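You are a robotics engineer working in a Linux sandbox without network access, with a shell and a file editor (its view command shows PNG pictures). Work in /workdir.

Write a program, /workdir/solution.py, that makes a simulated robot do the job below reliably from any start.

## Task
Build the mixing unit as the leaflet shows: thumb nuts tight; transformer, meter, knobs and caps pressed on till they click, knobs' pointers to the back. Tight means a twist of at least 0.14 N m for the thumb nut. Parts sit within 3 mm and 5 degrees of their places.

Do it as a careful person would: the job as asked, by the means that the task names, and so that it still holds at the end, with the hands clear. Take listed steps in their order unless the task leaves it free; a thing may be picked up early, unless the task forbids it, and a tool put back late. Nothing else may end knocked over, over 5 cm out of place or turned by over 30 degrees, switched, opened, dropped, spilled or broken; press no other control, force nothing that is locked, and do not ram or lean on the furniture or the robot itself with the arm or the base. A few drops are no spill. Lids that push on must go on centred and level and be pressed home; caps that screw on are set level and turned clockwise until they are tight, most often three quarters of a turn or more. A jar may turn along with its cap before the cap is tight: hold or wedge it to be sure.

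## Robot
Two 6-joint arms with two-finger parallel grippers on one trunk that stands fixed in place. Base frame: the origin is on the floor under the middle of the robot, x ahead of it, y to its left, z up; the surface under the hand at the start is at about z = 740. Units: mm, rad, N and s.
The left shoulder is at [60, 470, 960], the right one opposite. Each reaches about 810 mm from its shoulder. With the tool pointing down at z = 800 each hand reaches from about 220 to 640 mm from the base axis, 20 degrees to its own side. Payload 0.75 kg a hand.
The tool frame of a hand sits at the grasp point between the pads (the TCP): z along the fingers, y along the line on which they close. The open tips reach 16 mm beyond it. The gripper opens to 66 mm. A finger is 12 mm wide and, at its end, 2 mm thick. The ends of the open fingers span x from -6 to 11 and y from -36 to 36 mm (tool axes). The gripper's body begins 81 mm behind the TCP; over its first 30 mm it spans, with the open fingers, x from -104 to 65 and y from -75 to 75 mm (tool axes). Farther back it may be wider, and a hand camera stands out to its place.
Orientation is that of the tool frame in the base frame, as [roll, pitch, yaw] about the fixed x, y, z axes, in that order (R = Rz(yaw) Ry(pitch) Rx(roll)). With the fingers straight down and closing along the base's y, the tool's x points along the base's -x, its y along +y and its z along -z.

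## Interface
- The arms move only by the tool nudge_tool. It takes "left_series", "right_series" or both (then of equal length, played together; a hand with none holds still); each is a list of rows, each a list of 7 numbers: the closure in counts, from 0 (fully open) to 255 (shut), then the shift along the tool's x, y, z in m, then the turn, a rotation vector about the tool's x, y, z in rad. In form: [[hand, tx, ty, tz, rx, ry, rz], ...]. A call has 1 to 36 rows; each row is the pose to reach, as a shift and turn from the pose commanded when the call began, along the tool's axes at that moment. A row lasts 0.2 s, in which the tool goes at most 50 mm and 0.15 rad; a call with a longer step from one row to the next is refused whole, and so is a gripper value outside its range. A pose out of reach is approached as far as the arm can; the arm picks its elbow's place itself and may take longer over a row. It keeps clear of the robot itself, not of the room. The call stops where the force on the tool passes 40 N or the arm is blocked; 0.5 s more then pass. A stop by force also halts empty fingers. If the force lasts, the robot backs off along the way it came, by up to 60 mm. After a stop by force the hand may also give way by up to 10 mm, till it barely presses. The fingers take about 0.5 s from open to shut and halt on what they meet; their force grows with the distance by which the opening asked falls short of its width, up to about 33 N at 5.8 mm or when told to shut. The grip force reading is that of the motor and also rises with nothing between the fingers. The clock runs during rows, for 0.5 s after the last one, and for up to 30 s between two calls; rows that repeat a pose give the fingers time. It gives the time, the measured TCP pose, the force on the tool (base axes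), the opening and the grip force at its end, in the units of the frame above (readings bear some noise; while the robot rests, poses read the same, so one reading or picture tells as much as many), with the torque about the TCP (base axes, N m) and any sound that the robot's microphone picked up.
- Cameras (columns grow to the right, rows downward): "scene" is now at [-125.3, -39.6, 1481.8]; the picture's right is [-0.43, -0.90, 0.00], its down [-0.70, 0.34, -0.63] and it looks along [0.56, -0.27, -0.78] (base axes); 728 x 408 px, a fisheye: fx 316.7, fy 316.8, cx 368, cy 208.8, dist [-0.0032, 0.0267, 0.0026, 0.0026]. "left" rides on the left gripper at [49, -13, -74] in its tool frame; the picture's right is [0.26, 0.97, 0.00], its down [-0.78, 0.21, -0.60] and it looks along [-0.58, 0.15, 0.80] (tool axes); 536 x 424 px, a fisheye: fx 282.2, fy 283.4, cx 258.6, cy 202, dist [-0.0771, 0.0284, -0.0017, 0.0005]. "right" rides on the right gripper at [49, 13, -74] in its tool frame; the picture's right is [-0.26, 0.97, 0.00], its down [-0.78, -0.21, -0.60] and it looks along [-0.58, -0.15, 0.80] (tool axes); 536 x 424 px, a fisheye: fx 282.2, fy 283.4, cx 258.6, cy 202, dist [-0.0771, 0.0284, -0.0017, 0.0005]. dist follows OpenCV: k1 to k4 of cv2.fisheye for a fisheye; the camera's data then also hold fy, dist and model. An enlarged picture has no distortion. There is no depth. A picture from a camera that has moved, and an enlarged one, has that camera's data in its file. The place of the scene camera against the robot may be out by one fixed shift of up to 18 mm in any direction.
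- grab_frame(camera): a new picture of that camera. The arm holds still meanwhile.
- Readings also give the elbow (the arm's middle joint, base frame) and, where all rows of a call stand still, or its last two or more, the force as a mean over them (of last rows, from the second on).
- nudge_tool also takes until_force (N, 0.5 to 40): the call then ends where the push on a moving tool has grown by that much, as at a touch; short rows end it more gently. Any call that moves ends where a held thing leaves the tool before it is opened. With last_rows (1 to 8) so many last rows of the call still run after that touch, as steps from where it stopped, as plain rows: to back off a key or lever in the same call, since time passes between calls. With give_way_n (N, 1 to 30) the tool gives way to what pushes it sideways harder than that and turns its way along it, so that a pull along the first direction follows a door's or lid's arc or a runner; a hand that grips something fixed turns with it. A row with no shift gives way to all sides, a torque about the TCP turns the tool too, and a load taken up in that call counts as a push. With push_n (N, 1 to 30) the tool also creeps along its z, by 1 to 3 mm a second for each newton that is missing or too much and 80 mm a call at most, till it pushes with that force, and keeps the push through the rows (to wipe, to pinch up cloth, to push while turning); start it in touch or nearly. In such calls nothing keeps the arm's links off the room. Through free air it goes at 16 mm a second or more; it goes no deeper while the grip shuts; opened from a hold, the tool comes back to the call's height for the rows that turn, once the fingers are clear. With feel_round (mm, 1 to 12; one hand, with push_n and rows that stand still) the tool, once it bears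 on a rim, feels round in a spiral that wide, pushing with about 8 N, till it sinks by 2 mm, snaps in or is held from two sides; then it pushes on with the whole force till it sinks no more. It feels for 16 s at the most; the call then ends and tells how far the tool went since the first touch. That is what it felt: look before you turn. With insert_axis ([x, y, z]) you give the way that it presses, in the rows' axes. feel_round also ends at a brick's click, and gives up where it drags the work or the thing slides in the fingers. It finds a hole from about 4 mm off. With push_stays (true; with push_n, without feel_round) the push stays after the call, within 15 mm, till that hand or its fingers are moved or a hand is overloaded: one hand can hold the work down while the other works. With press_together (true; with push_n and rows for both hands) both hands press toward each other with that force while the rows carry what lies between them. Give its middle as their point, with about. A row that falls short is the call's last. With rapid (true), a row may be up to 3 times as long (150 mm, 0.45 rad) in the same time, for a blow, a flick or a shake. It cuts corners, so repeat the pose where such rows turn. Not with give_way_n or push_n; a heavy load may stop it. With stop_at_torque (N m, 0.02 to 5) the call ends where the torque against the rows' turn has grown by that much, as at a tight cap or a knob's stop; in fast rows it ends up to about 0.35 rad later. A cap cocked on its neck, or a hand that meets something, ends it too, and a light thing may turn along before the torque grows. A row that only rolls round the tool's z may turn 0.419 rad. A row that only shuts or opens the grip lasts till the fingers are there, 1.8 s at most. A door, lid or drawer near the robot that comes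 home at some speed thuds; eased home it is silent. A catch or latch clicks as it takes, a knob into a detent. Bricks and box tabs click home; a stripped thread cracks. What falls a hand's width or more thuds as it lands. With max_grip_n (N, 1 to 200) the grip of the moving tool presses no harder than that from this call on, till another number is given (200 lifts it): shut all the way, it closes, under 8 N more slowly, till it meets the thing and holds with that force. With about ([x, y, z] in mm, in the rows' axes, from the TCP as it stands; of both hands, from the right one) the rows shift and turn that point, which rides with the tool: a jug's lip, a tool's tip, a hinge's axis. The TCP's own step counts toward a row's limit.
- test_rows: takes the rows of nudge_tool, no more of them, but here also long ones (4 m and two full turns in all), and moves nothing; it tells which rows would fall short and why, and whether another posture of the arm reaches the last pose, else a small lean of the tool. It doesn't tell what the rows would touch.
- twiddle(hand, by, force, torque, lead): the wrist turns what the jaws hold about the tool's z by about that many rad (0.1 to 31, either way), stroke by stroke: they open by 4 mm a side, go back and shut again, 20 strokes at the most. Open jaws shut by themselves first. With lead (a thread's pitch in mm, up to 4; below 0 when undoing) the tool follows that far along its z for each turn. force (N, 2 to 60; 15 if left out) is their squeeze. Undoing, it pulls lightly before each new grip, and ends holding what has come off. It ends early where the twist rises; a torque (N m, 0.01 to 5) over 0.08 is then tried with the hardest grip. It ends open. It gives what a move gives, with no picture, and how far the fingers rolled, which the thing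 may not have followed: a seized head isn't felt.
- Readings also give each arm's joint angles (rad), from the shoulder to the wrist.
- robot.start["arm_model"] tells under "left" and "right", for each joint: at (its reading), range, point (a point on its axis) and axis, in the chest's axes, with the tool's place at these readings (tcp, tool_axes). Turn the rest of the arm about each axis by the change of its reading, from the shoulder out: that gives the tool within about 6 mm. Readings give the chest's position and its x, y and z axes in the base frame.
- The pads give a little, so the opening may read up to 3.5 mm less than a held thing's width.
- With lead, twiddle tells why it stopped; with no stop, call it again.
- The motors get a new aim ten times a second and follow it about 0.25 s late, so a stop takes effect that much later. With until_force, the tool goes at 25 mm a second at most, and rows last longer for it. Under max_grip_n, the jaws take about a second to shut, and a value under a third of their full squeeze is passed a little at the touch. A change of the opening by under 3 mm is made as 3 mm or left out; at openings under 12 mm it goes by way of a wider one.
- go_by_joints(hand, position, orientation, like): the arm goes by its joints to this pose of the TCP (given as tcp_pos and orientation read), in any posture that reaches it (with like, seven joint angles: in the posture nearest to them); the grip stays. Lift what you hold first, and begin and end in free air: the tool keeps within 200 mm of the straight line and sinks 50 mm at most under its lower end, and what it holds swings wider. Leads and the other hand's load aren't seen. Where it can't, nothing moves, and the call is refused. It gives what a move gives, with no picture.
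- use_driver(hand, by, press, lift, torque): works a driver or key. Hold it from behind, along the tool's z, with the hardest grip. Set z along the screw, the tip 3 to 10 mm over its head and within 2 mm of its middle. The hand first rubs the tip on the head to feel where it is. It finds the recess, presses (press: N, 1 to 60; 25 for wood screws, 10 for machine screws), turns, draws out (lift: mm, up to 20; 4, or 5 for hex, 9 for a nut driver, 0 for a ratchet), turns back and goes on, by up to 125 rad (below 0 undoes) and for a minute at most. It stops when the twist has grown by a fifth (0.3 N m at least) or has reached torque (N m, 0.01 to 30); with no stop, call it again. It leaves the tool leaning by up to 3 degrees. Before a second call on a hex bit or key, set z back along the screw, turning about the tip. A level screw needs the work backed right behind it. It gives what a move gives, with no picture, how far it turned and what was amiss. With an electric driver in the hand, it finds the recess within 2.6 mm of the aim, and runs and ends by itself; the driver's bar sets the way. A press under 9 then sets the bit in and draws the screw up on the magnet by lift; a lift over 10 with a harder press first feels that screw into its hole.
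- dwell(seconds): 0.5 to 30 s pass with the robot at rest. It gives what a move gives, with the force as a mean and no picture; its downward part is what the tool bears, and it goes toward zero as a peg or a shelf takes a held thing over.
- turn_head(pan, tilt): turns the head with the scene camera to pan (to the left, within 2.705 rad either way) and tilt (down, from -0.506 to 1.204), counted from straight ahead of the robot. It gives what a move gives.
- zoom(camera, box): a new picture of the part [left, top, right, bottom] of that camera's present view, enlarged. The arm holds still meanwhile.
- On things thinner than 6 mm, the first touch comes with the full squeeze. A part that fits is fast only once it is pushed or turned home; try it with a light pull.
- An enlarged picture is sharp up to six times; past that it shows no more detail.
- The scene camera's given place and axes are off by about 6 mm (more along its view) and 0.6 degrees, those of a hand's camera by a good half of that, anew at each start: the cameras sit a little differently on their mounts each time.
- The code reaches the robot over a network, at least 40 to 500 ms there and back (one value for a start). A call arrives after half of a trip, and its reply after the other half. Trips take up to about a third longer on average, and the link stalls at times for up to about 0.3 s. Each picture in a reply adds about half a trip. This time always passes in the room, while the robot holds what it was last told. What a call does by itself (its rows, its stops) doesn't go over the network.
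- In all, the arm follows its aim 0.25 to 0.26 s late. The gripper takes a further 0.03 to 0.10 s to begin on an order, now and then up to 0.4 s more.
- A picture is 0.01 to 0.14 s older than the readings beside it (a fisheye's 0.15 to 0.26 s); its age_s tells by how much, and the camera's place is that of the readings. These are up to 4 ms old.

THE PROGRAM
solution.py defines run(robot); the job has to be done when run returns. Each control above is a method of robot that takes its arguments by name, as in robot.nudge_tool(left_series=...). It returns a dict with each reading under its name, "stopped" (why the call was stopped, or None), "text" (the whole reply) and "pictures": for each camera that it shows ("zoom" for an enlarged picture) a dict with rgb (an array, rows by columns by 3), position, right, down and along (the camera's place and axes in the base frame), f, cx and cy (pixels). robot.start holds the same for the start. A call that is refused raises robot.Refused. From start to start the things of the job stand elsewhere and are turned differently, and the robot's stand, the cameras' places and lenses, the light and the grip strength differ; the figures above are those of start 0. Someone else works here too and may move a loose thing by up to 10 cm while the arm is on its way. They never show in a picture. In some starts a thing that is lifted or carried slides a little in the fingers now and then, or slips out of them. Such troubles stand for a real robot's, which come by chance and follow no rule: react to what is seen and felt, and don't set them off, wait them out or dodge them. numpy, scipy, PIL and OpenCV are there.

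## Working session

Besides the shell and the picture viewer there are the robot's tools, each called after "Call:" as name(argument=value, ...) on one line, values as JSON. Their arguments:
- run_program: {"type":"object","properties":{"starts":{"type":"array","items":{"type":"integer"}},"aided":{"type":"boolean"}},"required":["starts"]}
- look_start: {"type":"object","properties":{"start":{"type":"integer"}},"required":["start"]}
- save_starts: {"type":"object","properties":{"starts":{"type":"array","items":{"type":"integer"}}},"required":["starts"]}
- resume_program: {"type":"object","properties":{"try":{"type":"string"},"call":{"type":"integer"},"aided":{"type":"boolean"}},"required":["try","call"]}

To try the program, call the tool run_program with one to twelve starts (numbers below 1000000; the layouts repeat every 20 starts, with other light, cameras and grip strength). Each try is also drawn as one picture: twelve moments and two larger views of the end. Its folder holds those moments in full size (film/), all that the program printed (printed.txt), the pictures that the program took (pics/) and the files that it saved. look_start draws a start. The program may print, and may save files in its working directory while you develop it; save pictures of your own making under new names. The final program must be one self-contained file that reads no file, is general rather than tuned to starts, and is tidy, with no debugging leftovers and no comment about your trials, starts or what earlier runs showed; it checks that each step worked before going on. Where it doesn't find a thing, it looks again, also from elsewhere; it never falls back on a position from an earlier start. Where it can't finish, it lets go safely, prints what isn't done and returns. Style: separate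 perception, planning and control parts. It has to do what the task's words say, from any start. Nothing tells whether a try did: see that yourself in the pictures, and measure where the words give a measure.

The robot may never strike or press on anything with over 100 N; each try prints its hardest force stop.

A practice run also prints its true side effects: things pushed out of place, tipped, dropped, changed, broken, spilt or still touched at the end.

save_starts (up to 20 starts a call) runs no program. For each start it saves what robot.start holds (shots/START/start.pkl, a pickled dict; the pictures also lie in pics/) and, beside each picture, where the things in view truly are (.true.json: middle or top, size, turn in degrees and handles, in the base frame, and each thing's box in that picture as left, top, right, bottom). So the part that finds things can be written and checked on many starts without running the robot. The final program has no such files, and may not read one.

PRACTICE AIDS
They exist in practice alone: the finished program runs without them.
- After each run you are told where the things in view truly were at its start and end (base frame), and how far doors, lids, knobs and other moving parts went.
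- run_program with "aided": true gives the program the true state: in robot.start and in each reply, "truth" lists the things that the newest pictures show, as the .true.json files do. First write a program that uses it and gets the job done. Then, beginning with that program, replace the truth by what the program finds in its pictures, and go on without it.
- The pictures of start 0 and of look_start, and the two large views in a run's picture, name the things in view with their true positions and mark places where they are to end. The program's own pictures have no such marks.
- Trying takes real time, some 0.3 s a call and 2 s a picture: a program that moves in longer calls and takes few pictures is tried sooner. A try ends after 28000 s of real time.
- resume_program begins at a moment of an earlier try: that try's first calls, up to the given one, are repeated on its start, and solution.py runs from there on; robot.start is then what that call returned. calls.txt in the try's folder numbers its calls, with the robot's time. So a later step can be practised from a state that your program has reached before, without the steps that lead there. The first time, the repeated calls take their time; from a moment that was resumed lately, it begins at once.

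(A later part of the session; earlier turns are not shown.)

```bash
cd /workdir; cat src/n_hand.py | sed -n 1,400p
```

```text
# =====================================================================================
# Control: what a hand does with its arm and its camera
# =====================================================================================

SEARCH = [(0, 0), (0, 0), (0.9, 0), (-0.9, 0), (0, 0.9), (0, -0.9), (0, 0), (1.1, 1.1), (-1.1, -1.1), (1.1, -1.1),
          (-1.1, 1.1)]
CARRY_HEIGHTS = (112.0, 100.0, 88.0, 76.0)
PRESSES = (8, 15, 22, 29, 35)
HARDEST_SHOVE = 22.0
ENTERED = 1.2
BEARING_TORQUE, TIGHT = 0.13, 0.21


class Hand:
    def __init__(self, bench, name):
        self.bench, self.name = bench, name
        self.arm = Arm(bench.robot, name)
        self.camera = HandCamera(bench.robot, self.arm)
        self.parked = False
        self.held = self.hold = self.grip = None

    # ----- free air -----

    def park_pose(self):
        return drawn_in(self.arm, (-60 if self.name == "left" else -100) * DEG, 185, 1000)

    def draw_back(self):
        """Clears the head's view before anything is known: first straight back from the walls, then in."""
        self.arm.send([shifted(self.arm.aim, (-120, 15 * self.arm.linkage.sense, 0))])
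        self.arm.swing([self.arm.linkage.inverse(self.park_pose())])
        self.parked = True

    def park(self):
        if not self.parked:
            self._go(self.park_pose())
            self.parked = True

    def travel(self, goal):
        """Goes through free air to a pose, with the other arm out of the way."""
        for other in self.bench.hands:
            if other is not self:
                other.park()
        self.parked = False
        self._go(goal)

    def _go(self, goal):
        load = [apply(self.hold, self.held.shape.rows[::8, :3])] if self.held else []
        stops = route(self.arm, goal, self.bench.obstacles(), load)
        if stops is None:
            raise Trouble("there is no free way for the arm")
        if not self.arm.swing([self.arm.calibration.joints_for(T) for T in stops]):
            raise Trouble("the arm was stopped on its way")

    def glide(self, T):
        if not self.arm.glide(T):
            raise Trouble("the hand was stopped on its way")
        self.feel_hold()

    def rise(self):
        self.glide(clear_above(self.arm.tool, self.arm.opening, self.bench.obstacles()))

    def calibrate(self):
        """Learns where the camera sits, and where the hand truly is, from looks at the large things."""
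        arm, camera = self.arm, self.camera
        arm.calibration, camera.mount = Calibration(arm.linkage), camera.given_mount
        views = calibration_views(arm, camera.mount, self.bench.fixtures, self.bench.obstacles(), 10)
        self.travel(views[0][1])
        fingers = []
        for opening in (46, 30, 14):
            arm.open_to(opening)
            fingers.append(camera.finger_view())
        score = camera.find_mount(fingers)
        log('mount', score, difference(camera.mount, camera.given_mount) * SC)
        if score < 0.6:
            raise Trouble(f"the {self.name} camera does not make out its fingers")
        arm.open_to(0)
        shots = []
        for fixture, T in views:
            self.travel(T)
            shots.append((fixture, fixture.T, camera.wide().in_frame(arm.tool), arm.joints))
        self.bench.look_from_head()
        if any(gap(fixture.T, T)[0] > 3 for fixture, T, *_ in shots):
            raise Trouble("something was moved during the calibration")
        for reach, rolls in ((45, (-0.05, 0, 0.05)), (20, (0,)), (8, (0,))):
            sightings = []
            for fixture, T, picture, q in shots:
                view = picture.in_frame(inv(arm.calibration.true_pose(q)))
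                fit = locate(fixture.shape, T, [view], [8, 8, 8, 0.05, 0.05, 0.05], reach, rolls, view.camera[:3, 3])
                if fit.score > 0.6:
                    sightings.append((q, T @ inv(fit.T) @ view.camera))
            misfits = arm.calibration.learn(sightings, camera.mount) if sightings else np.zeros(0)
            log('misfits', misfits, 'hand', arm.calibration.errors[18:] * SC)
        if (misfits < 3.5).sum() < max(5, 0.7 * len(shots)):
            raise Trouble(f"the {self.name} camera does not see things where the head saw them")

    # ----- looks -----

    def sight(self, fixture, wide=None):
        """The pose of the case, the board or the panel as the hand sees it from where it is, or as a given picture shows it."""
        wide = wide or self.camera.wide()
        fits, sigma = [], ASKEW if fixture.askew else FLAT if self.held is self.bench.panel else [6, 6, 2, 0.012, 0.012, 0.04]
        for reach, rolls in ((12, (0,)), (50, (0, 0.06, -0.06, 0.13, -0.13))):
            if not fits or fits[0].score < fixture.sure:
                fits.append(locate(fixture.shape, fixture.T, [wide], sigma, reach, rolls))
        fit = max(fits, key=lambda fit: fit.score)
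        log('    sight', fixture.name, [round(f.score, 2) for f in fits], fit.count, difference(fit.T, fixture.T) * SC)
        snap(wide, [(fixture.shape, fit.T)], 'sight')
        if fit.score < max(fixture.sure - 0.09, 0.6) or fit.count < 40:
            raise Trouble(f"the {fixture.name} is not where it was")
        fixture.T = fit.T if fixture.askew else laid_flat(fit.T)
        return fit.T

    def close_up(self, point, width):
        return self.camera.enlarged(self.camera.wide(), point, width)

    def follow_up(self, thing):
        """Where a thing lies just now, as seen from over it."""
        if isinstance(thing, Fixture):
            return self.sight(thing)
        picture = self.close_up(thing.centre, 70)
        fit = track(thing.kind, thing.T, picture, [4, 4, 0.8, 0.02, 0.02, 0.2], 7)
        log('    track', round(fit.score, 2), difference(fit.T, thing.T) * SC)
        snap(picture, [(thing.shape, fit.T)], 'track')
        if fit.score < 0.55:
            self.bench.misses.append(thing.centre)
            raise Trouble(f"the {thing.name} is not where it was")
        thing.T = nearest_turn(thing.period, fit.T, thing.T)
        return thing.T

    @property
    def has_lost_hold(self):
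        return self.held is not None and self.arm.opening < self.grip.width - 4.5

    def feel_hold(self):
        if self.has_lost_hold:
            raise Trouble(f"the {self.held.name} has slipped out of the grip")

    def check_hold(self, also=None):
        """Measures how the held thing lies in the hand; gives a wide picture and a close one that also shows a point.

        The fingers hide the panel from the hand's camera, so the head looks at that.
        """
        self.feel_hold()
        arm, bench, held = self.arm, self.bench, self.held
        if held is bench.panel:
            arm.rest()
            wide = close = bench.head_tile(bench.head_picture(), (arm.tool @ self.hold)[:3, 3] - EZ * 25)
        else:
            wide = close = self.camera.wide()
        tool = arm.tool
        if isinstance(held, Fixture):
            picture = wide.in_frame(tool)
            fit, least = fit_held(held, self.hold, picture), held.sure - 0.15 * (held is bench.board)
        else:
            middle = apply(tool @ self.hold, held.kind.middle)
            close = self.camera.enlarged(wide, *((middle, 62) if also is None else (0.6 * middle + 0.4 * also, 85)))
            picture = close.in_frame(tool)
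            fit, least = fit_gripped(held, self.hold, picture), 0.45
        log('    hold', round(fit.score, 2), difference(fit.T @ inv(self.hold) @ pose(p=PAD), pose(p=PAD)) * SC, self.arm.opening, self.arm.reading('grasp_force'))
        snap(picture, [(self.held.shape, fit.T)], 'hold')
        log(*(['      hook', round(angle_between(fit.T[:3, 2], -EZ) / DEG, 1), apply(fit.T, (0, np.sign(self.grip.G[1, 3]) * 130, 2.5)), apply(fit.T, (0, np.sign(self.grip.G[1, 3]) * 117, 32.5))] if isinstance(self.grip, Hook) else ['withheld']))
        if fit.score < least:
            raise Trouble(f"the {held.name} is not in the hand as it should be")
        self.hold = fit.T
        for picture in (wide, close):
            picture.blockers = picture.blockers + [(held.shape, tool @ self.hold, 1.5)]
        return wide, close

    # ----- taking and leaving -----

    def grasp(self, thing, grip):
        """Comes down on a thing and shuts the fingers on it; gives the pose that the tool was meant to have for that."""
        arm = self.arm
        thing.inspected = False
        planned, T = thing.T, thing.T @ grip.coming
        arm.failed_grips.append(T)
        for _ in range(3):
            self.travel(clear_above(T, grip.opening, self.bench.obstacles()))
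            arm.open_to(grip.opening)
            seen, before = self.follow_up(thing), T
            T = turned(planned @ grip.coming, rz(rotvec(seen @ inv(planned))[2]), apply(planned @ grip.coming, PAD))
            T = shifted(T, apply(seen @ grip.coming, PAD) - apply(T, PAD))
            if gap(seen, planned)[1] > 0.3 or arm_room(arm, T, self.bench.obstacles()) < 7 or joint_room(arm, T) < -1:
                raise Trouble(f"the {thing.name} does not lie as it seemed to")
            if gap(T, before)[0] < 10:
                break
        self.glide(shifted(T, way_up(T) * 14))
        self.glide(shifted(T, way_up(T) * 1.0))
        arm.settle(T, within=1.3, tries=2)
        log('    at grip', difference(arm.tool @ pose(p=PAD), T @ pose(p=PAD)) * SC)
        miss = norm(apply(arm.tool, PAD) - apply(T, PAD))
        if isinstance(grip, Hook):
            arm.glide(T @ grip.way_in, 6.0, free=False)
            log('    threaded', difference(inv(T @ grip.way_in) @ arm.tool @ pose(p=PAD), pose(p=PAD)) * SC, arm.reading('contact_force'))
        elif grip.sink:
            arm.dip(arm.tool[2, 3] - T[2, 3] + grip.sink)
        if miss > 4.5 or not -4 < arm.shut() - grip.width < 2.5:
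            log('    shut', arm.opening, grip.width)
            arm.open_to(grip.opening)
            self.rise()
            raise Trouble(f"the fingers did not close on the {thing.name} as they should")
        arm.failed_grips.pop()
        self.held, self.grip = thing, grip
        self.hold = as_held(grip, inv(arm.tool) @ seen)
        return T

    def take(self, thing, grip):
        """Grasps a thing and lifts it. The board or the panel is levelled as it rises, before it hangs by the grip alone."""
        T = shifted(self.grasp(thing, grip), EZ * HOVER)
        if isinstance(thing, Fixture):
            self.arm.load = (self.hold[:3, 3], -thing.weight * EZ)
            T = self.level_over(thing.T) if thing.askew else shifted(thing.T @ inv(self.hold), EZ * HOVER)
            thing.T = thing.home = thing.home if thing.askew else thing.T
            thing.askew = False
        self.glide(T)
        self.check_hold()

    def let_go(self, wider=0.0):
        """Opens the fingers and rises from what they held."""
        arm, thing = self.arm, self.held
        thing.T = arm.tool @ self.hold
        self.held, opening = None, arm.opening + self.grip.gap + wider
        if isinstance(self.grip, Hook):
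            self.unhook(thing, opening)
        else:
            arm.load = NO_LOAD
            arm.open_to(opening)
        self.rise()

    def unhook(self, panel, opening):
        """Draws the finger out along the line on which it held the bar, so that it stays clear of that.

        As it opens, it goes down on the plate's edge, so the hand first rises a little.
        """
        arm, bench, start = self.arm, self.bench, self.arm.tool
        arm.dip(-3.0)
        arm.load = NO_LOAD
        arm.open_to(opening)
        log('    opened', difference(arm.tool, start) * SC, arm.reading('contact_force'))
        arm.follow([arm.calibration.joints_for(start @ P) for P in self.grip.way_out], free=False)
        if not panel.askew:
            picture = bench.head_tile(bench.head_picture(), panel.T[:3, 3])
            fit = locate(panel.shape, panel.T, [picture], ASKEW, 24)
            log('    left', round(fit.score, 2), difference(fit.T, panel.T) * SC, arm.reading('contact_force'))
            snap(picture, [(panel.shape, fit.T)], 'left')
            if fit.score < panel.sure or (fit.T - panel.T)[2, 3] > 3:
                arm.shut()
                self.held, panel.T = panel, panel.home
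                raise Trouble("the panel has come along with the finger")
            panel.T = fit.T

    def put_down(self, goal):
        T = goal @ inv(self.hold)
        (self.glide if isinstance(self.held, Fixture) else self.travel)(shifted(T, EZ * HOVER))
        self.glide(shifted(T, EZ * 5))
        self.arm.dip(self.arm.tool[2, 3] - T[2, 3] + 1.5)
        log('    put', difference(self.arm.tool @ self.hold, goal) * SC)
        self.let_go()

    def back_off(self):
        """Rises clear of the work. If it holds the board or the panel well, it returns to over where that lay."""
        arm = self.arm
        if isinstance(self.held, Fixture):
            try:
                self.check_hold()
                return self.carry_to(self.held.T)
            except Trouble:
                self.abandon()
        if self.has_lost_hold:
            if self.held in self.bench.parts:
                self.bench.parts.remove(self.held)
                self.bench.lost_at = arm.tool[:3, 3] * (1, 1, 0) + EZ * MAT_TOP
            self.held = None
        if not self.parked and arm.tool[2, 3] < MAT_TOP + 125:
            self.glide(shifted(arm.tool, EZ * (MAT_TOP + 125 - arm.tool[2, 3])))

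    def abandon(self):
        """Gives up the board or the panel. If it still hangs between the fingers, it is lowered onto whatever is below."""
        arm, fixture, around = self.arm, self.held, self.bench.obstacles()
        T = arm.tool @ self.hold
        room = next(d for d in np.arange(0, 600, 3) if distance_to(around, footprint(fixture, T) - EZ * (5 + d)) < 5)
        log('   abandon', fixture.name, arm.opening, room, T[:3, 3])
        if arm.shut() > 1.2 and room > 6:
            arm.glide(shifted(arm.tool, -EZ * (room - 6)), 6.0, free=False)
        self.hold, fixture.askew = inv(arm.tool) @ shifted(T, -EZ * room), True
        self.let_go(13.0)

    def level_over(self, T):
        """The pose of the tool that holds the board or the panel level, high over a pose."""
        poses = [laid_flat(T, MAT_TOP + height) @ inv(self.hold) for height in CARRY_HEIGHTS]
        return next((P for P in poses if joint_room(self.arm, P) > 0), poses[-1])

    def carry_to(self, goal):
        """Levels the board or the panel, and carries it over all that stands on the mat to over a pose."""
        for _ in range(4):
            hold = self.hold
            self.glide(self.level_over(self.arm.tool @ hold))
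            self.check_hold()
            if gap(hold, self.hold)[1] < 0.03:
                break
        self.glide(self.level_over(goal))

    def put_aside(self):
        bench, thing = self.bench, self.held
        if isinstance(thing, Fixture):
            places = (shifted(thing.T, d) for d in sorted(grid(*[np.arange(-60, 61, 15)] * 2, [0]), key=norm))
            goal = next((T for T in places if distance_to(bench.things(), footprint(thing, T)) > 6), thing.T)
            self.carry_to(goal)
        else:
            spots = free_spots(bench.right.arm, bench.mat, bench.things(), thing.centre)
            poses, costs = resting_goals(thing.kind, spots)(self.grip)
            costs = costs + awkwardness(self.arm, poses @ inv(self.hold))
            goal = next((poses[i] for i in np.argsort(costs) if can_reach_in(
                self.arm, poses[i] @ inv(self.hold), self.grip.width + self.grip.gap, bench.obstacles())), thing.T)
        self.put_down(goal)

    # ----- fitting -----

    def height_over(self, seat):
        return (self.arm.tool @ self.hold)[2, 3] - seat[2, 3]

    def dip_into(self, seat, entry, depth, lever, clearance=4.5):
        """Sets the held thing right over a seat, which it meets entry mm higher up, and lowers it by depth from there.

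        A first dip through free air shows how much of a dip the shoulder's friction withholds.
        """
        arm = self.arm
        ready = arm.before_dip(shifted(seat @ inv(self.hold), EZ * entry), clearance)
        if gap(ready, arm.tool)[0] > 4:
            self.glide(ready)
        arm.settle(ready, self.hold[:3, 3], lever, within=0.35 + lever / 1000, for_dip=True)
        arm.dip(self.height_over(seat) - entry - 1.2)
        withheld = np.clip(self.height_over(seat) - entry - 1.2, 0, 3)
        log('      withheld', round(self.height_over(seat) - entry - 1.2, 2), difference(arm.tool @ self.hold, seat)[:2])
        arm.dip(self.height_over(seat) - entry + depth + withheld)

    def enter_fixture(self, place, entry, clearance):
        """Lowers the board or the panel into its place in the case, whose pegs or studs it meets entry mm higher up."""
        arm, case, first_hold = self.arm, self.bench.case, self.hold
        for offset in SEARCH:
            self.glide(shifted(case.T @ place @ inv(self.hold), EZ * (entry + 18)))
            seat = self.sight(case, self.check_hold()[0]) @ place
            self.dip_into(shifted(seat, (*offset, 0)), entry, 4.5, 110.0, clearance)
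            self.check_hold()
            log('   dip', offset, difference(arm.tool @ self.hold, seat) * SC, arm.reading('contact_force'))
            if self.height_over(seat) > entry - 2.3:
                arm.work_down(np.zeros(3), (1.8, 1.8))
                self.check_hold()
                log('   circled', difference(arm.tool @ self.hold, seat) * SC, arm.reading('contact_force'))
            if self.height_over(seat) < entry - 2.3:
                arm.work_down((seat - arm.tool @ self.hold)[:3, 3] * (0.5, 0.5, 1) - EZ, (2, 4))
                self.check_hold()
                log('   sunk', difference(arm.tool @ self.hold, seat) * SC, arm.reading('contact_force'))
                if apply(arm.tool @ self.hold, self.held.corners)[:, 2].max() - seat[2, 3] < 0.6 * entry:
                    return
            self.glide(shifted(arm.tool, EZ * 28))
            self.check_hold()
            if gap(self.hold, first_hold)[1] > 0.13:
                raise Trouble(f"the {self.held.name} has turned in the fingers")
        raise Trouble(f"the {self.held.name} does not go in")

    def enter_part(self, seat, place):
        """Sets the held part on its seat, in the turn that the place has, and pushes it home."""
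        arm, case = self.arm, self.bench.case
        shape = seat.shape_on(case.shape)
        caught = seat.entry - ENTERED - 1 if seat.kind is NUT else 0.62 * seat.entry

        def beside():
            T = case.T @ place @ inv(self.hold)
            return shifted(T, EZ * (seat.entry + 12) - unit(T[:3, 0] * (1, 1, 0)) * (seat.kind.size.max() / 2 + 12))

        def aim():
            self.glide(beside())
            point = apply(case.T @ place, EZ * seat.entry)
            wide, close = self.check_hold(point)
            T = self.sight(case, wide)
            fit = fit_seat(shape, T, close, point)
            log('    seat', round(fit.score, 2), fit.count, difference(fit.T, T)[:3], fit.sigma[:3])
            snap(close, [(shape, fit.T)], 'seat')
            return (fit.T if fit.score > 0.45 else T) @ place

        self.travel(shifted(beside(), EZ * 25))
        for offset in SEARCH:
            if offset == (0, 0):
                T = aim()
            clicks = arm.clicks
            self.dip_into(shifted(T, (*offset, 0)), seat.entry, 3.5, 12.0)
            log('   dip', offset, 'sunk', round(seat.entry - self.height_over(T), 2), difference(arm.tool @ self.hold, T) * SC, arm.reading('contact_force'))
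            if self.height_over(T) > seat.entry - ENTERED:
                arm.work_down(-EZ * 2.5, (1.4, 1.4))
                log('   circled', round(seat.entry - self.height_over(T), 2), difference(arm.tool @ self.hold, T) * SC, arm.reading('contact_force'))
            if self.height_over(T) < seat.entry - ENTERED:
                arm.sink(self.height_over(T) - 3 * (seat.kind is NUT))
                log('   sunk', difference(arm.tool @ self.hold, T) * SC)
                if self.height_over(T) < caught and seat.kind is not NUT:
                    if seat.kind in (KNOB, MASTER) and arm.clicks == clicks:
                        self.turn_pointer(T)
                    if arm.clicks > clicks or self.press(self.height_over(T)):
                        return
                self.check_hold()
```

```bash
cd /workdir; cat src/m_bench.py
```

```text
# =====================================================================================
# The bench: the robot's hands and head, and what is known about the things on the table
# =====================================================================================


class Trouble(Exception):
    """A step did not go as planned; it may be tried again."""


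class Bench:
    def __init__(self, robot):
        self.robot = robot
        self.head = Camera(robot, "scene")
        self.left, self.right = Hand(self, "left"), Hand(self, "right")
        self.hands = (self.left, self.right)
        self.mat = None
        self.case = Fixture("case", copy.deepcopy(CASE), (179.4, 259.2), CASE_RIM, 0.0, 0.72)
        self.board = Fixture("board", BOARD, (150, 210), BOARD_THICKNESS, 1.0, 0.62)
        self.panel = Fixture("panel", PANEL, (180, 260), PANEL_THICKNESS, 3.5, 0.78)
        self.fixtures = [self.case, self.board, self.panel]
        self.parts = []
        self.open_seats = BOARD_SEATS + NUT_SEATS + KNOB_SEATS + CAP_SEATS
        self.doubts, self.blanks, self.misses = [], [], []
        self.lost_at = None

    @property
    def kinds(self):
        """The kinds of the parts that are still loose."""
        return [kind for kind in KINDS if any(seat.kind is kind for seat in self.open_seats)]

    def misses_at(self, part):
        """How often a hand has come for a part at that place, and seen none."""
        return sum(norm(part.centre - miss) < 12 for miss in self.misses)

    def lacks(self, seat):
        """Whether fewer parts are known for a seat and its likes than are needed."""
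        known = sum(seat.takes(part) and self.misses_at(part) < 2 for part in self.parts)
        return known < sum(other.name == seat.name for other in self.open_seats)

    @property
    def decks(self):
        """What forms the top of the unit, if anything does yet."""
        return [Deck(self.case.T @ pose(p=EZ * level), fixture.size, patches)
                for fixture, level, patches in ((self.panel, ON_PANEL, PANEL_PATCHES), (self.board, ON_BOARD, []))
                if fixture not in self.fixtures][:1]

    def things(self, *without):
        """The shapes and poses of all that lies on the table."""
        return [(thing.shape, thing.T) for thing in self.fixtures + self.parts
                if thing not in without and not self.is_held(thing)]

    def is_held(self, thing):
        return any(thing is hand.held for hand in self.hands)

    def obstacles(self, *without):
        return [(ROOM, self.mat), (STAND, np.eye(4))] + self.things(*without)

    def survey(self):
        for hand in (self.right, self.left):
            hand.draw_back()
        self.note_parts(self.map_table())

    def head_picture(self):
        wide = self.head.wide()
        wide.blockers = arm_blockers(self.left.arm) + arm_blockers(self.right.arm)
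        return wide

    def head_tile(self, wide, point):
        tile = self.head.enlarged(wide, point, 400)
        tile.blockers = list(wide.blockers)
        return tile

    def head_tiles(self, wide):
        """Enlarged pictures of the whole mat."""
        return [self.head_tile(wide, apply(self.mat, (-20, y, 0))) for y in (-350, -100, 150, 400)]

    def level_head(self, pictures, resting):
        """Corrects the head's camera so that flat things of these sizes and poses lie level; gives their new poses."""
        change = levelling(resting, pictures[0].camera[:3, 3])
        self.head.correct(change, pictures)
        return [laid_flat(change @ T) for _, T in resting]

    def map_table(self):
        """Finds the mat and the three large things on it, and levels the head's camera by them."""
        for head in (None, (-0.3, 0.9), (-0.6, 0.8), (0.1, 0.8)):
            if head:
                self.robot.turn_head(pan=head[0], tilt=head[1])
            wide = self.head_picture()
            mat = find_mat(wide)
            self.mat, = self.level_head([wide], [(MAT_SIZE, mat.T)])
            tiles = self.head_tiles(wide)
            fits = [find_fixture(fixture, wide, tiles, self.mat, LOOSE) for fixture in self.fixtures]
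            log('map', round(mat.score, 2), [fit and round(fit.score, 2) for fit in fits])
            if mat.score > 0.5 and all(fit and fit.score > 0.62 for fit in fits):
                for sigma in (NEARLY_FLAT, FLAT):
                    places = self.level_head([wide, *tiles], [(f.size, fit.T) for f, fit in zip(self.fixtures, fits)])
                    fits = [fit_edges(fixture.shape, T, nearest_first(tiles, T[:3, 3]), sigma, (6, 4, 3))
                            for fixture, T in zip(self.fixtures, places)]
                for fixture, fit in zip(self.fixtures, fits):
                    fixture.T = fit.T
                self.mat = refit_mat(laid_flat(find_mat(wide).T), tiles)
                return tiles
        raise Trouble("the mat, the case, the board or the panel is not to be seen")

    def note_parts(self, pictures):
        """Adds the small parts in these pictures that are not yet known, and the spots that it can't make out."""
        fixtures = self.things(*self.parts)
        for picture in pictures:
            picture.blockers += [(shape, T, 1.0) for shape, T in fixtures]
        table, doubts = Ground(self.mat), []
        for picture in pictures:
            for point in table.spots_in(picture):
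                if (nearest_first(pictures, point)[0] is picture and distance_to(fixtures, point[None] - EZ * 6) > 6
                        and distance_to(self.things(), point[None]) > 4):
                    part = recognise(picture, point, table, self.kinds)
                    if part and part.score > 0.65 and distance_to(self.things(), part.centre[None]) > 4:
                        self.parts.append(part)
                    elif table.room(point) > 12:
                        doubts.append(point)
            for deck in self.decks:
                doubts += [point for point in deck.spots_in(picture) if all(norm(point - p.centre) > 14 for p in self.parts)]
        for point in doubts:
            if all(norm(point - other) > 12 for other in self.doubts + self.blanks):
                self.doubts.append(point)
        log('parts', [(p.name, p.centre.round().tolist(), round(p.tilt / DEG)) for p in self.parts], 'doubts', np.round(self.doubts).tolist())

    def view_for(self, point, *how):
        """The hand that is best placed to look at a point, and its pose for that."""
        for hand in sorted(self.hands, key=lambda hand: norm(point - hand.arm.shoulder) + 120 * hand.parked):
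            T = plan_view(hand.arm, hand.camera.mount, point, self.obstacles(), self.things(*self.parts), *how)
            if T is not None:
                return hand, T
        return None, None

    def view(self, point, expected, side=None):
        """The part near a point as it looks from close by, or None."""
        hand, T = self.view_for(point, side, 138.0, (32 if side is None else 45) * DEG)
        if not hand:
            return None
        hand.travel(T)
        if hand.arm.opening < 45:
            hand.arm.open_to(50)
        picture = hand.close_up(point, 85)
        picture.blockers = picture.blockers + [(shape, T, -0.3) for shape, T in self.things(*self.parts)]
        part, ground, kinds = None, Ground(self.mat), self.kinds
        for deck in self.decks:
            if deck.room(point) > 0:
                ground, kinds = deck, list(dict.fromkeys(
                    seat.kind for seat in self.open_seats if seat.kind is expected or self.lacks(seat)))
        for aside in (0 * EX, None, 14 * EX, -14 * EX, 14 * EY, -14 * EY):
            seed = point + aside if aside is not None else part.centre if part else None
            other = recognise(picture, seed, ground, kinds, expected) if seed is not None else None
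            if other and distance_to([(self.case.shape, self.case.T)], other.centre[None]) < -2:
                other = None
            part = max(filter(None, (part, other)), key=lambda p: p.merit, default=None)
            if part and part.is_sure and (aside is None or (part.score > 0.8 and norm(part.centre - seed) < 6)):
                break
        log('    view', hand.name, part and (part.name, round(part.score, 2), round(part.merit), part.centre.round(1), round(part.tilt / DEG), round(part.end_margin), round(part.spin_margin)))
        snap(picture, [(part.shape, part.T)] if part else [], 'view')
        return part if part and part.is_sure else None

    def inspect(self, point, expected=None):
        """Puts what a close look shows at a place instead of what was known of it."""
        part = self.view(point, expected)
        for side in (part.T[:3, 2], -part.T[:3, 2]) if part and abs(part.T[2, 2]) < 0.6 else ():
            if part.top_margin < 15:
                other = self.view(part.centre, part.kind, side)
                part = other if other and other.top_margin > part.top_margin else part
        places = [point, part.centre] if part else [point]
        self.parts = [p for p in self.parts if all(norm((p.centre - place)[:2]) > 11 for place in places)]
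        self.doubts = [d for d in self.doubts if all(norm((d - place)[:2]) > 14 for place in places)]
        if part:
            part.inspected = True
            self.parts.append(part)
        else:
            self.blanks.append(point)
        return part

    def scan(self, point):
        hand, T = self.view_for(point, None, 240.0, 20 * DEG, (36, 0, 16))
        if hand:
            hand.travel(T)
            self.note_parts([hand.close_up(point, 240)])

    def look_from_head(self):
        """Finds the large things anew, and any parts that are not yet known."""
        for hand in self.hands:
            if not isinstance(hand.held, Fixture):
                hand.park()
        wide = self.head_picture()
        tiles = self.head_tiles(wide)
        for fixture in self.fixtures:
            if not self.is_held(fixture):
                fit = refind_fixture(fixture, wide, tiles, self.mat)
                log('   refound', fixture.name, round(fit.score, 2), difference(fit.T, fixture.T) * SC)
                if fixture.askew:
                    fit = find_askew(fixture, wide, tiles, self.case, fit.T)
                    log('   askew', fixture.name, round(fit.score, 2), difference(fit.T, self.case.T) * SC)
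                    snap((nearest_first(tiles, fit.T[:3, 3]) or [wide])[0], [(fixture.shape, fit.T)], 'askew')
                if fit.score > (0.5 if fixture.askew else 0.6):
                    fixture.T = fit.T if fixture.askew else laid_flat(fit.T)
        self.note_parts(tiles)

    def clear_hands(self):
        for hand in self.hands:
            hand.park()

    def recover(self):
        """After a trouble: the hands back off, the table is looked over, and what they hold is put down."""
        for hand in self.hands:
            hand.back_off()
        self.look_from_head()
        for hand in self.hands:
            if hand.held:
                hand.put_aside()

    def looks(self):
        """Ever more thorough looks for parts, with a pause after each: round where one was lost, or from the corners in."""
        places = apply(self.mat, grid([-115, 55], np.arange(-420, 440, 170), [0]))
        if self.lost_at is None:
            places = sorted(places, key=lambda place: -norm(place - apply(self.mat, (150, 30, 0))))
        else:
            places = [self.lost_at, *sorted(places, key=lambda place: norm(place - self.lost_at))]
            self.blanks = [blank for blank in self.blanks if norm(blank - self.lost_at) > 110]
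        for place in [*places[:2], None, *places[2:]]:
            yield self.look_from_head() if place is None else self.scan(place)
            self.doubts.sort(key=lambda doubt: norm(doubt - places[0]))
            while self.doubts and place is not places[0]:
                yield self.inspect(self.doubts.pop(0))
        self.blanks = []
        for part in list(self.parts):
            yield self.inspect(part.centre)

    def search(self, seat):
        """Looks about till the parts for a seat and its likes are known."""
        for _ in chain([None], self.looks()):
            if not self.lacks(seat):
                break
        self.lost_at = None

    def find(self, seat):
        """A part for a seat, freshly seen from close by."""
        for _ in range(4):
            self.search(seat)
            known = min(filter(seat.takes, self.parts), default=None,
                        key=lambda part: (self.misses_at(part), norm(part.centre - self.right.arm.shoulder)))
            if known is None:
                break
            part = known if known.inspected else self.inspect(known.centre, known.kind)
            if part and seat.takes(part):
                return part
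            self.lost_at = known.centre
        raise Trouble(f"no {seat.name} is to be seen")

    def inspect_neighbours(self, part):
        """Has a close look at what lies in the way of the fingers round a part; gives whether there was any such."""
        neighbours = [p for p in self.parts if not p.inspected and p is not part and norm(p.centre - part.centre) < 60]
        for neighbour in neighbours:
            self.inspect(neighbour.centre, neighbour.kind)
        return bool(neighbours)
```

```bash
cd /workdir; sed -n 400,540p src/n_hand.py; cat src/l_grips.py
```

```text
                self.check_hold()
                if self.height_over(T) < caught:
                    return
            arm.dip(self.height_over(T) - seat.entry - 3.5)
        raise Trouble(f"the {self.held.name} does not go in")

    def turn_pointer(self, seat):
        """Turns the held knob on its shaft till it points as its seat does."""
        for _ in range(3):
            self.check_hold()
            knob = self.arm.tool @ self.hold
            off = rotvec(knob @ inv(seat))[2]
            log('   pointer', round(off / DEG, 1))
            if abs(off) < 2 * DEG:
                break
            self.arm.spin(self.arm.tool, knob[:3, 3], off)

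    def press(self, depth):
        """Presses so far down, harder each time; gives whether something clicked."""
        T, clicks = shifted(self.arm.tool, -EZ * depth), self.arm.clicks
        for force in PRESSES:
            free = self.arm.press(T, force)
            log('   press', force, difference(self.arm.tool, T) * SC, self.arm.reading('contact_force'), self.arm.clicks - clicks)
            if self.arm.clicks > clicks or not free:
                break
        return self.arm.clicks > clicks

    def come_down(self, point, opening, leans):
        """Brings the fingertips to a point on the unit, with as little turning as there is room for."""
        arm, around = self.arm, self.bench.obstacles(*self.bench.parts)
        poses = np.array([Grip(point, yaw, lean, 0.0).G for yaw in np.arange(0, 360, 15) * DEG for lean in leans])
        costs = awkwardness(arm, poses) + [0.3 * gap(T, arm.tool)[1] for T in poses]
        T = next((T for T in poses[np.argsort(costs)] if can_reach_in(arm, T, opening, around)), None)
        if T is None:
            raise Trouble("the hand can't reach down there")
        self.travel(shifted(T, EZ * HOVER))
        arm.open_to(opening)
        self.glide(shifted(T, EZ * 14))
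        self.glide(T)

    def press_top(self, part, depth):
        """Presses with the shut fingers on a part that stands so far proud; gives whether it clicked."""
        self.come_down(apply(part.T, EZ * (part.kind.height + 3)), 0.0, UPRIGHT_LEANS)
        clicked = self.press(depth + 3)
        self.rise()
        self.arm.open_to(45)
        return clicked

    def look_at_mounted(self, part, seat):
        """The pose of a part against the seat that it has been set on, or None if it is not to be seen there."""
        case = self.bench.case
        wide = self.camera.wide()
        T = self.sight(case, wide) @ seat.place
        close = self.camera.enlarged(wide, apply(T, part.kind.middle), 62)
        close.blockers = close.blockers + [(case.shape, T @ inv(seat.place), -0.3)]
        fits = [track(part.kind, T @ pose(p=EZ * height), close, [0.7, 0.7, 3, 0.015, 0.015, 0.1], 1.5)
                for height in np.linspace(0, seat.entry, 3)]
        fit = max(fits, key=lambda fit: fit.score)
        part.T = nearest_turn(part.kind.period, fit.T, T)
        log('   mounted', part.name, [round(f.score, 2) for f in fits], difference(part.T, T) * SC, [(t['centre'], t['foot_top_z'], t['yaw'], t['tilt']) for t in RB.lasttruth if norm(np.array(t['centre']) - part.centre) < 22 and part.kind.name in t['name']])
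        snap(close, [(part.shape, fit.T)], 'mounted')
        return inv(T) @ part.T if fit.score > 0.6 else None

    def screw_down(self, nut, free):
        """Runs a nut down its stud in strokes and tightens it. It is known to turn freely for so many rad."""
        arm, case, home = self.arm, self.bench.case, nut.centre
        wide_open = NUT.size[0] + 10

        def round_nut():
            return Grip(nut.centre - EZ * 3.5, heading(-arm.tool[:, 0]), 0.0, 0.0).G

        self.come_down(nut.centre - EZ * 3.5, wide_open, [0.0])
        for _ in range(14):
            arm.spin(round_nut(), nut.centre, free_turn(arm, round_nut(), nut.centre, -1, self.bench.obstacles()))
            fit = track(NUT, nut.T, self.close_up(nut.centre, 70), [3, 3, 1, 0.005, 0.005, 0.1], 6)
            if fit.score < 0.55:
                raise Trouble("the thumb nut is no longer between the fingers")
            case.T, nut.T = shifted(case.T, (fit.T - nut.T)[:3, 3] * (1, 1, 0)), fit.T
            arm.settle(round_nut(), within=0.7, tries=6)
            if abs(arm.shut() - NUT.size[0]) > 4:
                raise Trouble("the fingers did not close on the thumb nut")
            room = free_turn(arm, arm.tool, nut.centre, 1, self.bench.obstacles())
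            quick = min(room, free)
            if quick:
                back = np.clip(home - nut.centre, (-3, -3, 0), (3, 3, 0)) * (1, 1, 0) * quick / room
                arm.spin(arm.tool, nut.centre, quick, back - EZ * quick * NUT_LEAD, 0.13)
                free -= quick
            log('   stroke', round(fit.score, 2), nut.centre - home, round(quick, 1), arm.reading('torque'), arm.opening)
            tight = self.tighten(nut.centre, room - quick)
            if arm.opening < NUT.size[0] - 6:
                raise Trouble("the fingers have slipped off the thumb nut")
            arm.open_to(wide_open)
            if tight:
                return self.rise()
        raise Trouble("the thumb nut does not get tight")

    def tighten(self, centre, room):
        """Twists on step by step, for so many rad at most; gives whether the nut has withstood the full twist three times.

        The fingers pass on that much only just after the nut's flats, so the steps are small once something resists.
        """
        arm, start, angle, torques = self.arm, self.arm.tool, 0.0, [0.0]
        while angle < room and arm.opening > NUT.size[0] - 6:
            angle += 0.05 if max(torques[-12:]) > BEARING_TORQUE else 0.17
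            torques.append(arm.twist(shifted(turned(start, rz(-angle), centre), -EZ * angle * NUT_LEAD)))
            if sum(torque >= TIGHT for torque in torques[-24:]) >= 3:
                log('   tighten', round(angle, 1), torques, arm.opening)
                return True
        log('   not tight', round(angle, 1), torques, arm.opening)
        return False

    def shove(self, case, goal, way, P):
        """Slides the case one way to a pose, with the open fingers brought against a wall from the pose P in its frame.

        The push grows as the hand falls behind its line. That lies a little high, for a downward push jams the rubber feet.
        """
        arm = self.arm
        self.travel(case.T @ shifted(P, EZ * 45))
        arm.open_to(FULL_OPENING)
        self.glide(self.sight(case) @ P)
        touching = shifted(P, way * 12)
        start, end, way = case.T @ touching, goal @ touching, goal[:3, :3] @ way
        push = np.zeros(3)
        for _ in range(45):
            left = way @ (end - arm.tool)[:3, 3]
            T = shifted(blend(end, start, np.clip((left - 6) / gap(start, end)[0], 0, 1)), 2 * EZ)
            arm.load = (PAD, -push)
            if left < 3 or norm(push) > HARDEST_SHOVE or not arm.glide(T, free=False):
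                break
            log('   shove', push, round(left), difference(arm.tool, T) * SC, arm.reading('contact_force'))
            push += np.clip(0.22 * (T - arm.tool)[:3, 3], -1.5, 1.5)
            push[2] = max(push[2], -1.0)
        arm.load = NO_LOAD
        case.T = laid_flat(arm.tool @ inv(touching))
        self.glide(shifted(arm.tool, -way * 12))
        self.glide(shifted(arm.tool, EZ * 45))
        self.sight(case)
# =====================================================================================
# Planning: how to hold a thing, where to put it down, and from where to look at it
# =====================================================================================

HOVER = 38.0
UPRIGHT_LEANS = np.array([0, 12, -12, 24, -24, 34]) * DEG
TURNING_LEANS = np.outer([1, -1], [0, 12, 24, 34, 42, 49, 56, 64, 75, 90, 110, 130, 140, 150, 180]).ravel()[1:-1] * DEG
FINE_LEANS = np.arange(-54, 55, 6) * DEG
Plan = namedtuple("Plan", "cost hand grip goal")


class Grip:
    """The pose G of the tool in the frame of the thing that it holds, the pose in which it comes to it, and the width.

    The fingers come so many spare mm wider than that, sink by so much more before they shut, and leave wider by the gap.
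    Its rests are the turns in which the thing may be put down, each with a cost: upright, so near to it that it tips up,
    lying, or on its head.
    """

    spares, sink, gap = (13, 8), 0.0, 9.0

    def __init__(self, point, yaw, lean, width, cost=0.0, depth=0.0):
        R = tool_axes(yaw, lean, yaw)
        self.G = self.coming = pose(R, point + R[:, 2] * depth - R @ PAD)
        self.width, self.cost = width, cost
        self.rests = [(rz(yaw) @ ry(tilt * DEG) @ rz(-yaw), cost)
                      for tilt, cost in ((0, 0), (14, 0.2), (-14, 0.2), (90, 4), (-90, 4), (180, 8))]
        self.opening = None

    @property
    def leaving(self):
        return self.G

    def slanted(self, turn, cost):
        """The same grip for fingers that come turned by this rotation vector, and square the thing as they close."""
        other = copy.copy(self)
        other.coming, other.cost = turned(self.G, rot(turn), apply(self.G, PAD)), self.cost + cost
        return other

    def variants(self, up):
        """The grip itself and, where its fingers would close aslant, one that comes more level."""
        yield self
        line = self.G[:3, 1]
        if 4 * DEG < abs(np.arcsin(line @ up)) < 30 * DEG:
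            yield self.slanted(unit(np.cross(up, line)) * np.clip(np.arcsin(line @ up), -13 * DEG, 13 * DEG), 0.4)


def board_grips(for_seating):
    """Grips on flat bodies nearly level with the board's middle, across which it can't swing."""
    bodies = [((*MASTER_AT, 5.5), 15.7)] if for_seating else [((-14, y, 6.5), 11.7) for y in CHANNELS.values()]
    for point, width in bodies:
        for lean in np.arange(-32, 37, 4) * DEG:
            for yaw in (0, np.pi):
                grip = Grip(point + EZ * 4 * abs(lean), yaw, lean, width)
                grip.sink = 3.5
                yield grip


class Hook(Grip):
    """A hold on the bar of one of the panel's handles, with a finger threaded under it from the inside.

    The tips shut beyond the bar. The edge of the plate comes to bear on the back of the threaded finger, which takes the
    panel's weight as a lever, whatever the strength of the grip. The ways in and out are given in the frame of the tool.
    """

    spares, gap = (15,), 15.0

    def __init__(self, side, lean, cost):
        def along_bar(tilt, depth):
            R = rot(EX * side * tilt * DEG) @ tool_axes(0.0, lean)
            return pose(R, (0, side * HANDLE_Y, BAR_LEVEL) + R[:, 2] * depth - R @ PAD)

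        super().__init__(np.zeros(3), 0.0, 0.0, 1.0, cost - 2.1)
        self.coming, self.G = along_bar(49, 22), along_bar(40.5, 44.5)
        self.way_in = pose(p=(0, 5 * side, 23))
        self.way_out = [inv(self.G) @ along_bar(*stop) for stop in np.linspace((40.5, 44.5), (48, -14), 9)[1:]]

    @property
    def leaving(self):
        return self.G @ self.way_out[3]


def panel_grips(for_seating):
    """Hooks, or else grips with the tips down on the plate, on a handle's front leg, which leans flat against the inner finger.

    That finger is turned a little towards the panel's middle, or the panel would swing about the closing line.
    """
    for side, lean in grid([-1, 1], [0, 12]):
        yield Hook(side, lean * DEG, 0.25 * (side + 1) * for_seating + lean / 30)
    side = -1 if for_seating else 1
    for lean, cost in ((6, 0.0), (13, 0.05), (0, 0.05), (20, 0.15), (-10, 0.4)):
        yaw = side * (6 + 0.1 * lean) * DEG
        grip = Grip(np.array([-32.5, HANDLE_Y * side, 7.5]), yaw, lean * DEG, 8.0, 2 + cost)
        grip.G = grip.coming = turned(grip.G, rot(rz(yaw) @ EX * -side * TAPER), apply(grip.G, PAD))
        grip.spares, grip.sink = (11,), 6.0
        yield grip


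def shoving_poses(case, way):
    """Poses of the open fingers 12 mm short of a wall of the case, first those that don't wedge on its rim."""
    half = abs(way[:2]) @ case.size / 2
    pulls = [(half - 3, -11), (half - 3, 0), *((-half, lean) for lean in (-11, 0, 12, 24, 36))]
    pushes = [(-half, lean) for lean in (20, 30, 10, 38, 46)]
    yaw, options = (0.0, pulls) if way[0] < 0 else (heading(way), pushes)
    for wall, lean in options:
        poses = (Grip(way * (wall - back) + EZ * 32, yaw, lean * DEG, 0.0).G for back in range(12, 50))
        yield from islice((P for P in poses if finger_room(P, FULL_OPENING, [(case.shape, np.eye(4))]) > 11), 1)


def part_grips(part, leans):
    """Grips on the sides of a part, leaning about the line on which the fingers close.

    A knob has twenty flats, and a corner at its pointer. Held by the corners it would turn in the fingers.
    """
    kind = part.kind
    first = 9 * DEG if part.period else heading(part.T[2, :3])
    spins = first + np.arange(0, 360, (9 if part.tilt > STEEP else 18) if kind.is_round else 90) * DEG
    deepest = min(4.0, kind.middle[2] - 5)
    for spin in spins:
        crosswise = kind.period > 0 and abs(np.cos(spin)) < 0.45
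        width = kind.size[0 if crosswise else 1]
        for lean in leans:
            for less in (0, 2.2, 4.4):
                point, depth = (kind.middle - EZ * less, deepest) if part.T[2, 2] < -0.8 else (kind.middle, deepest - less)
                yield from Grip(point, spin, lean, width, 0.06 * less ** 2 + 0.25 * crosswise, depth).variants(part.T[2, :3])


def end_grips(part):
    """Grips on the ends of a part that lies on its side, which serve to get it out of a tight place."""
    kind, up = part.kind, part.T[2, :3]
    if not kind.is_round:
        up = max((EX, -EX, EY, -EY), key=up.dot)
    for axis in (EZ, -EZ) if part.tilt > STEEP else ():
        ahead = unit(np.cross(axis, up))
        lying = pose(np.c_[ahead, axis, np.cross(ahead, axis)], EZ * kind.height / 2)
        for lean, less in grid(UPRIGHT_LEANS, [0, 3, 5.5, 7.5]):
            grip = Grip(np.zeros(3), 0.0, lean, kind.height, 0.5 + 0.03 * less ** 2, 5 - less)
            grip.G = grip.coming = lying @ grip.G
            grip.rests = [(lying[:3, :3].T, 4)]
            yield from grip.variants(part.T[2, :3])


def usual_grips(part):
    return chain(part_grips(part, TURNING_LEANS), end_grips(part))


def slanting_grips(part):
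    """Grips whose fingers come aslant and tip the part as they close; they serve where no other fits."""
    for grip in chain(part_grips(part, FINE_LEANS), end_grips(part)):
        for slant in (0, 7, -7, 14, -14) if grip.coming is grip.G else ():
            yield grip.slanted(grip.G[:3, 0] * slant * DEG, abs(slant) / 10)


def as_held(grip, T):
    """Where a thing that lay at T in the tool's frame lies once the fingers have squared it and drawn it between them."""
    point = apply(grip.G, PAD)
    T = turned(T, turn_onto(T[:3, :3] @ grip.G[:3, 1], EY), apply(T, point))
    return shifted(T, -EY * apply(T, point)[1])


def way_up(T):
    """The direction nearest to straight up in which the open fingers leave what is between them."""
    return unit(EZ - T[2, 1] * T[:3, 1])


def awkwardness(arm, poses):
    """A cost for each pose of the tool: it grows with the lean, the stretch of the arm and the turn of the wrist."""
    wrists = poses[:, :3, 3] - poses[:, :3, 2] * HAND + EZ * HOVER - arm.shoulder
    stretch = np.linalg.norm(wrists, axis=1)
    lean = np.arccos(np.clip(-poses[:, 2, 2], -1, 1))
    turn = wrap(np.arctan2(-poses[:, 0, 1], poses[:, 1, 1]) - np.arctan2(wrists[:, 1], wrists[:, 0]))
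    cost = 0.2 * lean + (lean / 0.8) ** 2 + 0.03 * turn ** 2 + (np.maximum(stretch - 550, 0) / 60) ** 2
    return np.where((stretch < WRIST_REACH) & (lean < 1.0), cost, np.inf)


def can_reach_in(arm, T, opening, obstacles):
    """Whether the open hand can come down to a pose."""
    poses = [shifted(T, way_up(T) * height) for height in (0, 12, HOVER)]
    return (all(joint_room(arm, P) > 0 for P in poses)
            and all(finger_room(P, opening, obstacles, 3) > 2.2 and arm_room(arm, P, obstacles, 11) > 10 for P in poses))


def clear_above(T, opening, obstacles):
    """The pose over a grip at which the fingers are well clear of everything."""
    poses = [shifted(T, way_up(T) * height) for height in np.arange(HOVER, 90, 8)]
    return next((P for P in poses if finger_room(P, opening, obstacles) > 13), poses[-1])


def carries(arm, start, grips, goals, around_start, around_goal):
    """The grips and goals with which the arm can take a thing from its start and leave it, the best first.

    goals gives, for a grip, the poses at which the thing may be left and their costs.
    """
    options = []
    for grip in grips:
        T = start @ grip.coming
        failures = sum(shift < 10 and turn < 0.25 for shift, turn in (gap(T, other) for other in arm.failed_grips))
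        taking = grip.cost + awkwardness(arm, T[None])[0] + 2 * failures
        if np.isfinite(taking):
            poses, costs = goals(grip)
            costs = costs + taking + awkwardness(arm, poses @ grip.G)
            options += [(costs[i], grip, poses[i]) for i in np.argsort(costs)[:60] if np.isfinite(costs[i])]
    for cost, grip, goal in sorted(options, key=lambda option: option[0]):
        if grip.opening is None:
            grip.opening = next((grip.width + spare for spare in grip.spares
                                 if can_reach_in(arm, start @ grip.coming, grip.width + spare, around_start)), 0)
        if grip.opening and can_reach_in(arm, goal @ grip.leaving, grip.width + grip.gap, around_goal):
            yield Plan(cost, arm.name, grip, goal)


def seat_goals(seat, period):
    """A seat in each of the turns that are as good."""
    poses = np.array([seat @ pose(rz(spin)) for spin in np.arange(0, 6.28, period or 20 * DEG)])
    return lambda grip: (poses, np.zeros(len(poses)))


def footprint(fixture, T):
    """Points that cover the underside of the case, the board or the panel."""
    a, b = np.array(fixture.size) / 2
    return apply(T, grid(np.linspace(-a, a, 19), np.linspace(-b, b, 27), [5]))


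def free_spots(arm, mat, things, near):
    """Clear places on the mat in easy reach of an arm, with a cost that grows as they are cramped or far from a point."""
    points = apply(mat, grid(np.arange(-145, 150, 10), np.arange(-410, 420, 10), [0]))
    reach = np.linalg.norm((points - arm.shoulder)[:, :2], axis=1)
    points = points[(reach > 280) & (reach < 572)]
    room = np.min([shape.distance(apply(inv(T), points + EZ * 6)) for shape, T in things], 0)
    costs = np.maximum(55 - room, 0) / 40 + np.linalg.norm(points - near, axis=1) / 250
    spots = []
    for i in np.argsort(costs):
        if len(spots) < 7 and room[i] > 26 and all(norm(points[i] - other) > 35 for other, _ in spots):
            spots.append((points[i], costs[i]))
    return spots


def stands(T):
    return T[2, 2] > 0.9


def resting_goals(kind, spots):
    """A part on free spots, in each of a grip's rests."""
    def goals(grip):
        poses, costs = [], []
        for R, cost in grip.rests:
            T = pose(R, -R @ kind.middle * (1, 1, 0) - EZ * (kind.skin @ R.T)[:, 2].min())
            for spot, cramp in spots:
                poses.append(pose(p=spot) @ YAWS @ T)
                costs.append(np.full(len(YAWS), cost + cramp))
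        return np.concatenate(poses), np.concatenate(costs)
    return goals


YAWS = np.array([pose(rz(yaw)) for yaw in np.arange(0, 360, 24) * DEG])


def plan_view(arm, mount, point, obstacles, screens, side=None, distance=138.0, slant=32 * DEG, through=(14, 0, 16)):
    """A free pose from which the hand's camera sees a point at about this slant, from a given side or from any.

    It looks past the screens as far as that can be done.
    """
    poses = np.array([view_pose(mount, point, distance, tool_axes(yaw, lean * DEG, yaw + aside * DEG), through)
                      for yaw in np.arange(0, 360, 20) * DEG for lean in (0, 12, 24, 36) for aside in (0, 60, -60, 180)])
    to_eye = unit(poses[:, :3, :3] @ mount[:3, 3] + poses[:, :3, 3] - point)
    if side is None:
        off = np.arccos(to_eye[:, 2]) - slant
    else:
        off = np.arccos(np.clip(to_eye @ (unit(side * (1, 1, 0)) * np.sin(slant) + EZ * np.cos(slant)), -1, 1))
    costs = 0.5 * awkwardness(arm, poses) + 6 * off ** 2
    for i in np.flatnonzero(np.isfinite(costs)):
        costs[i] += 0.25 * (13 - distance_to(screens, point + np.outer(np.arange(26, 110, 6), to_eye[i]), 13))
    return next((poses[i] for i in np.argsort(costs)
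                 if np.isfinite(costs[i]) and is_free(arm, poses[i], 50, obstacles, 15)), None)
```

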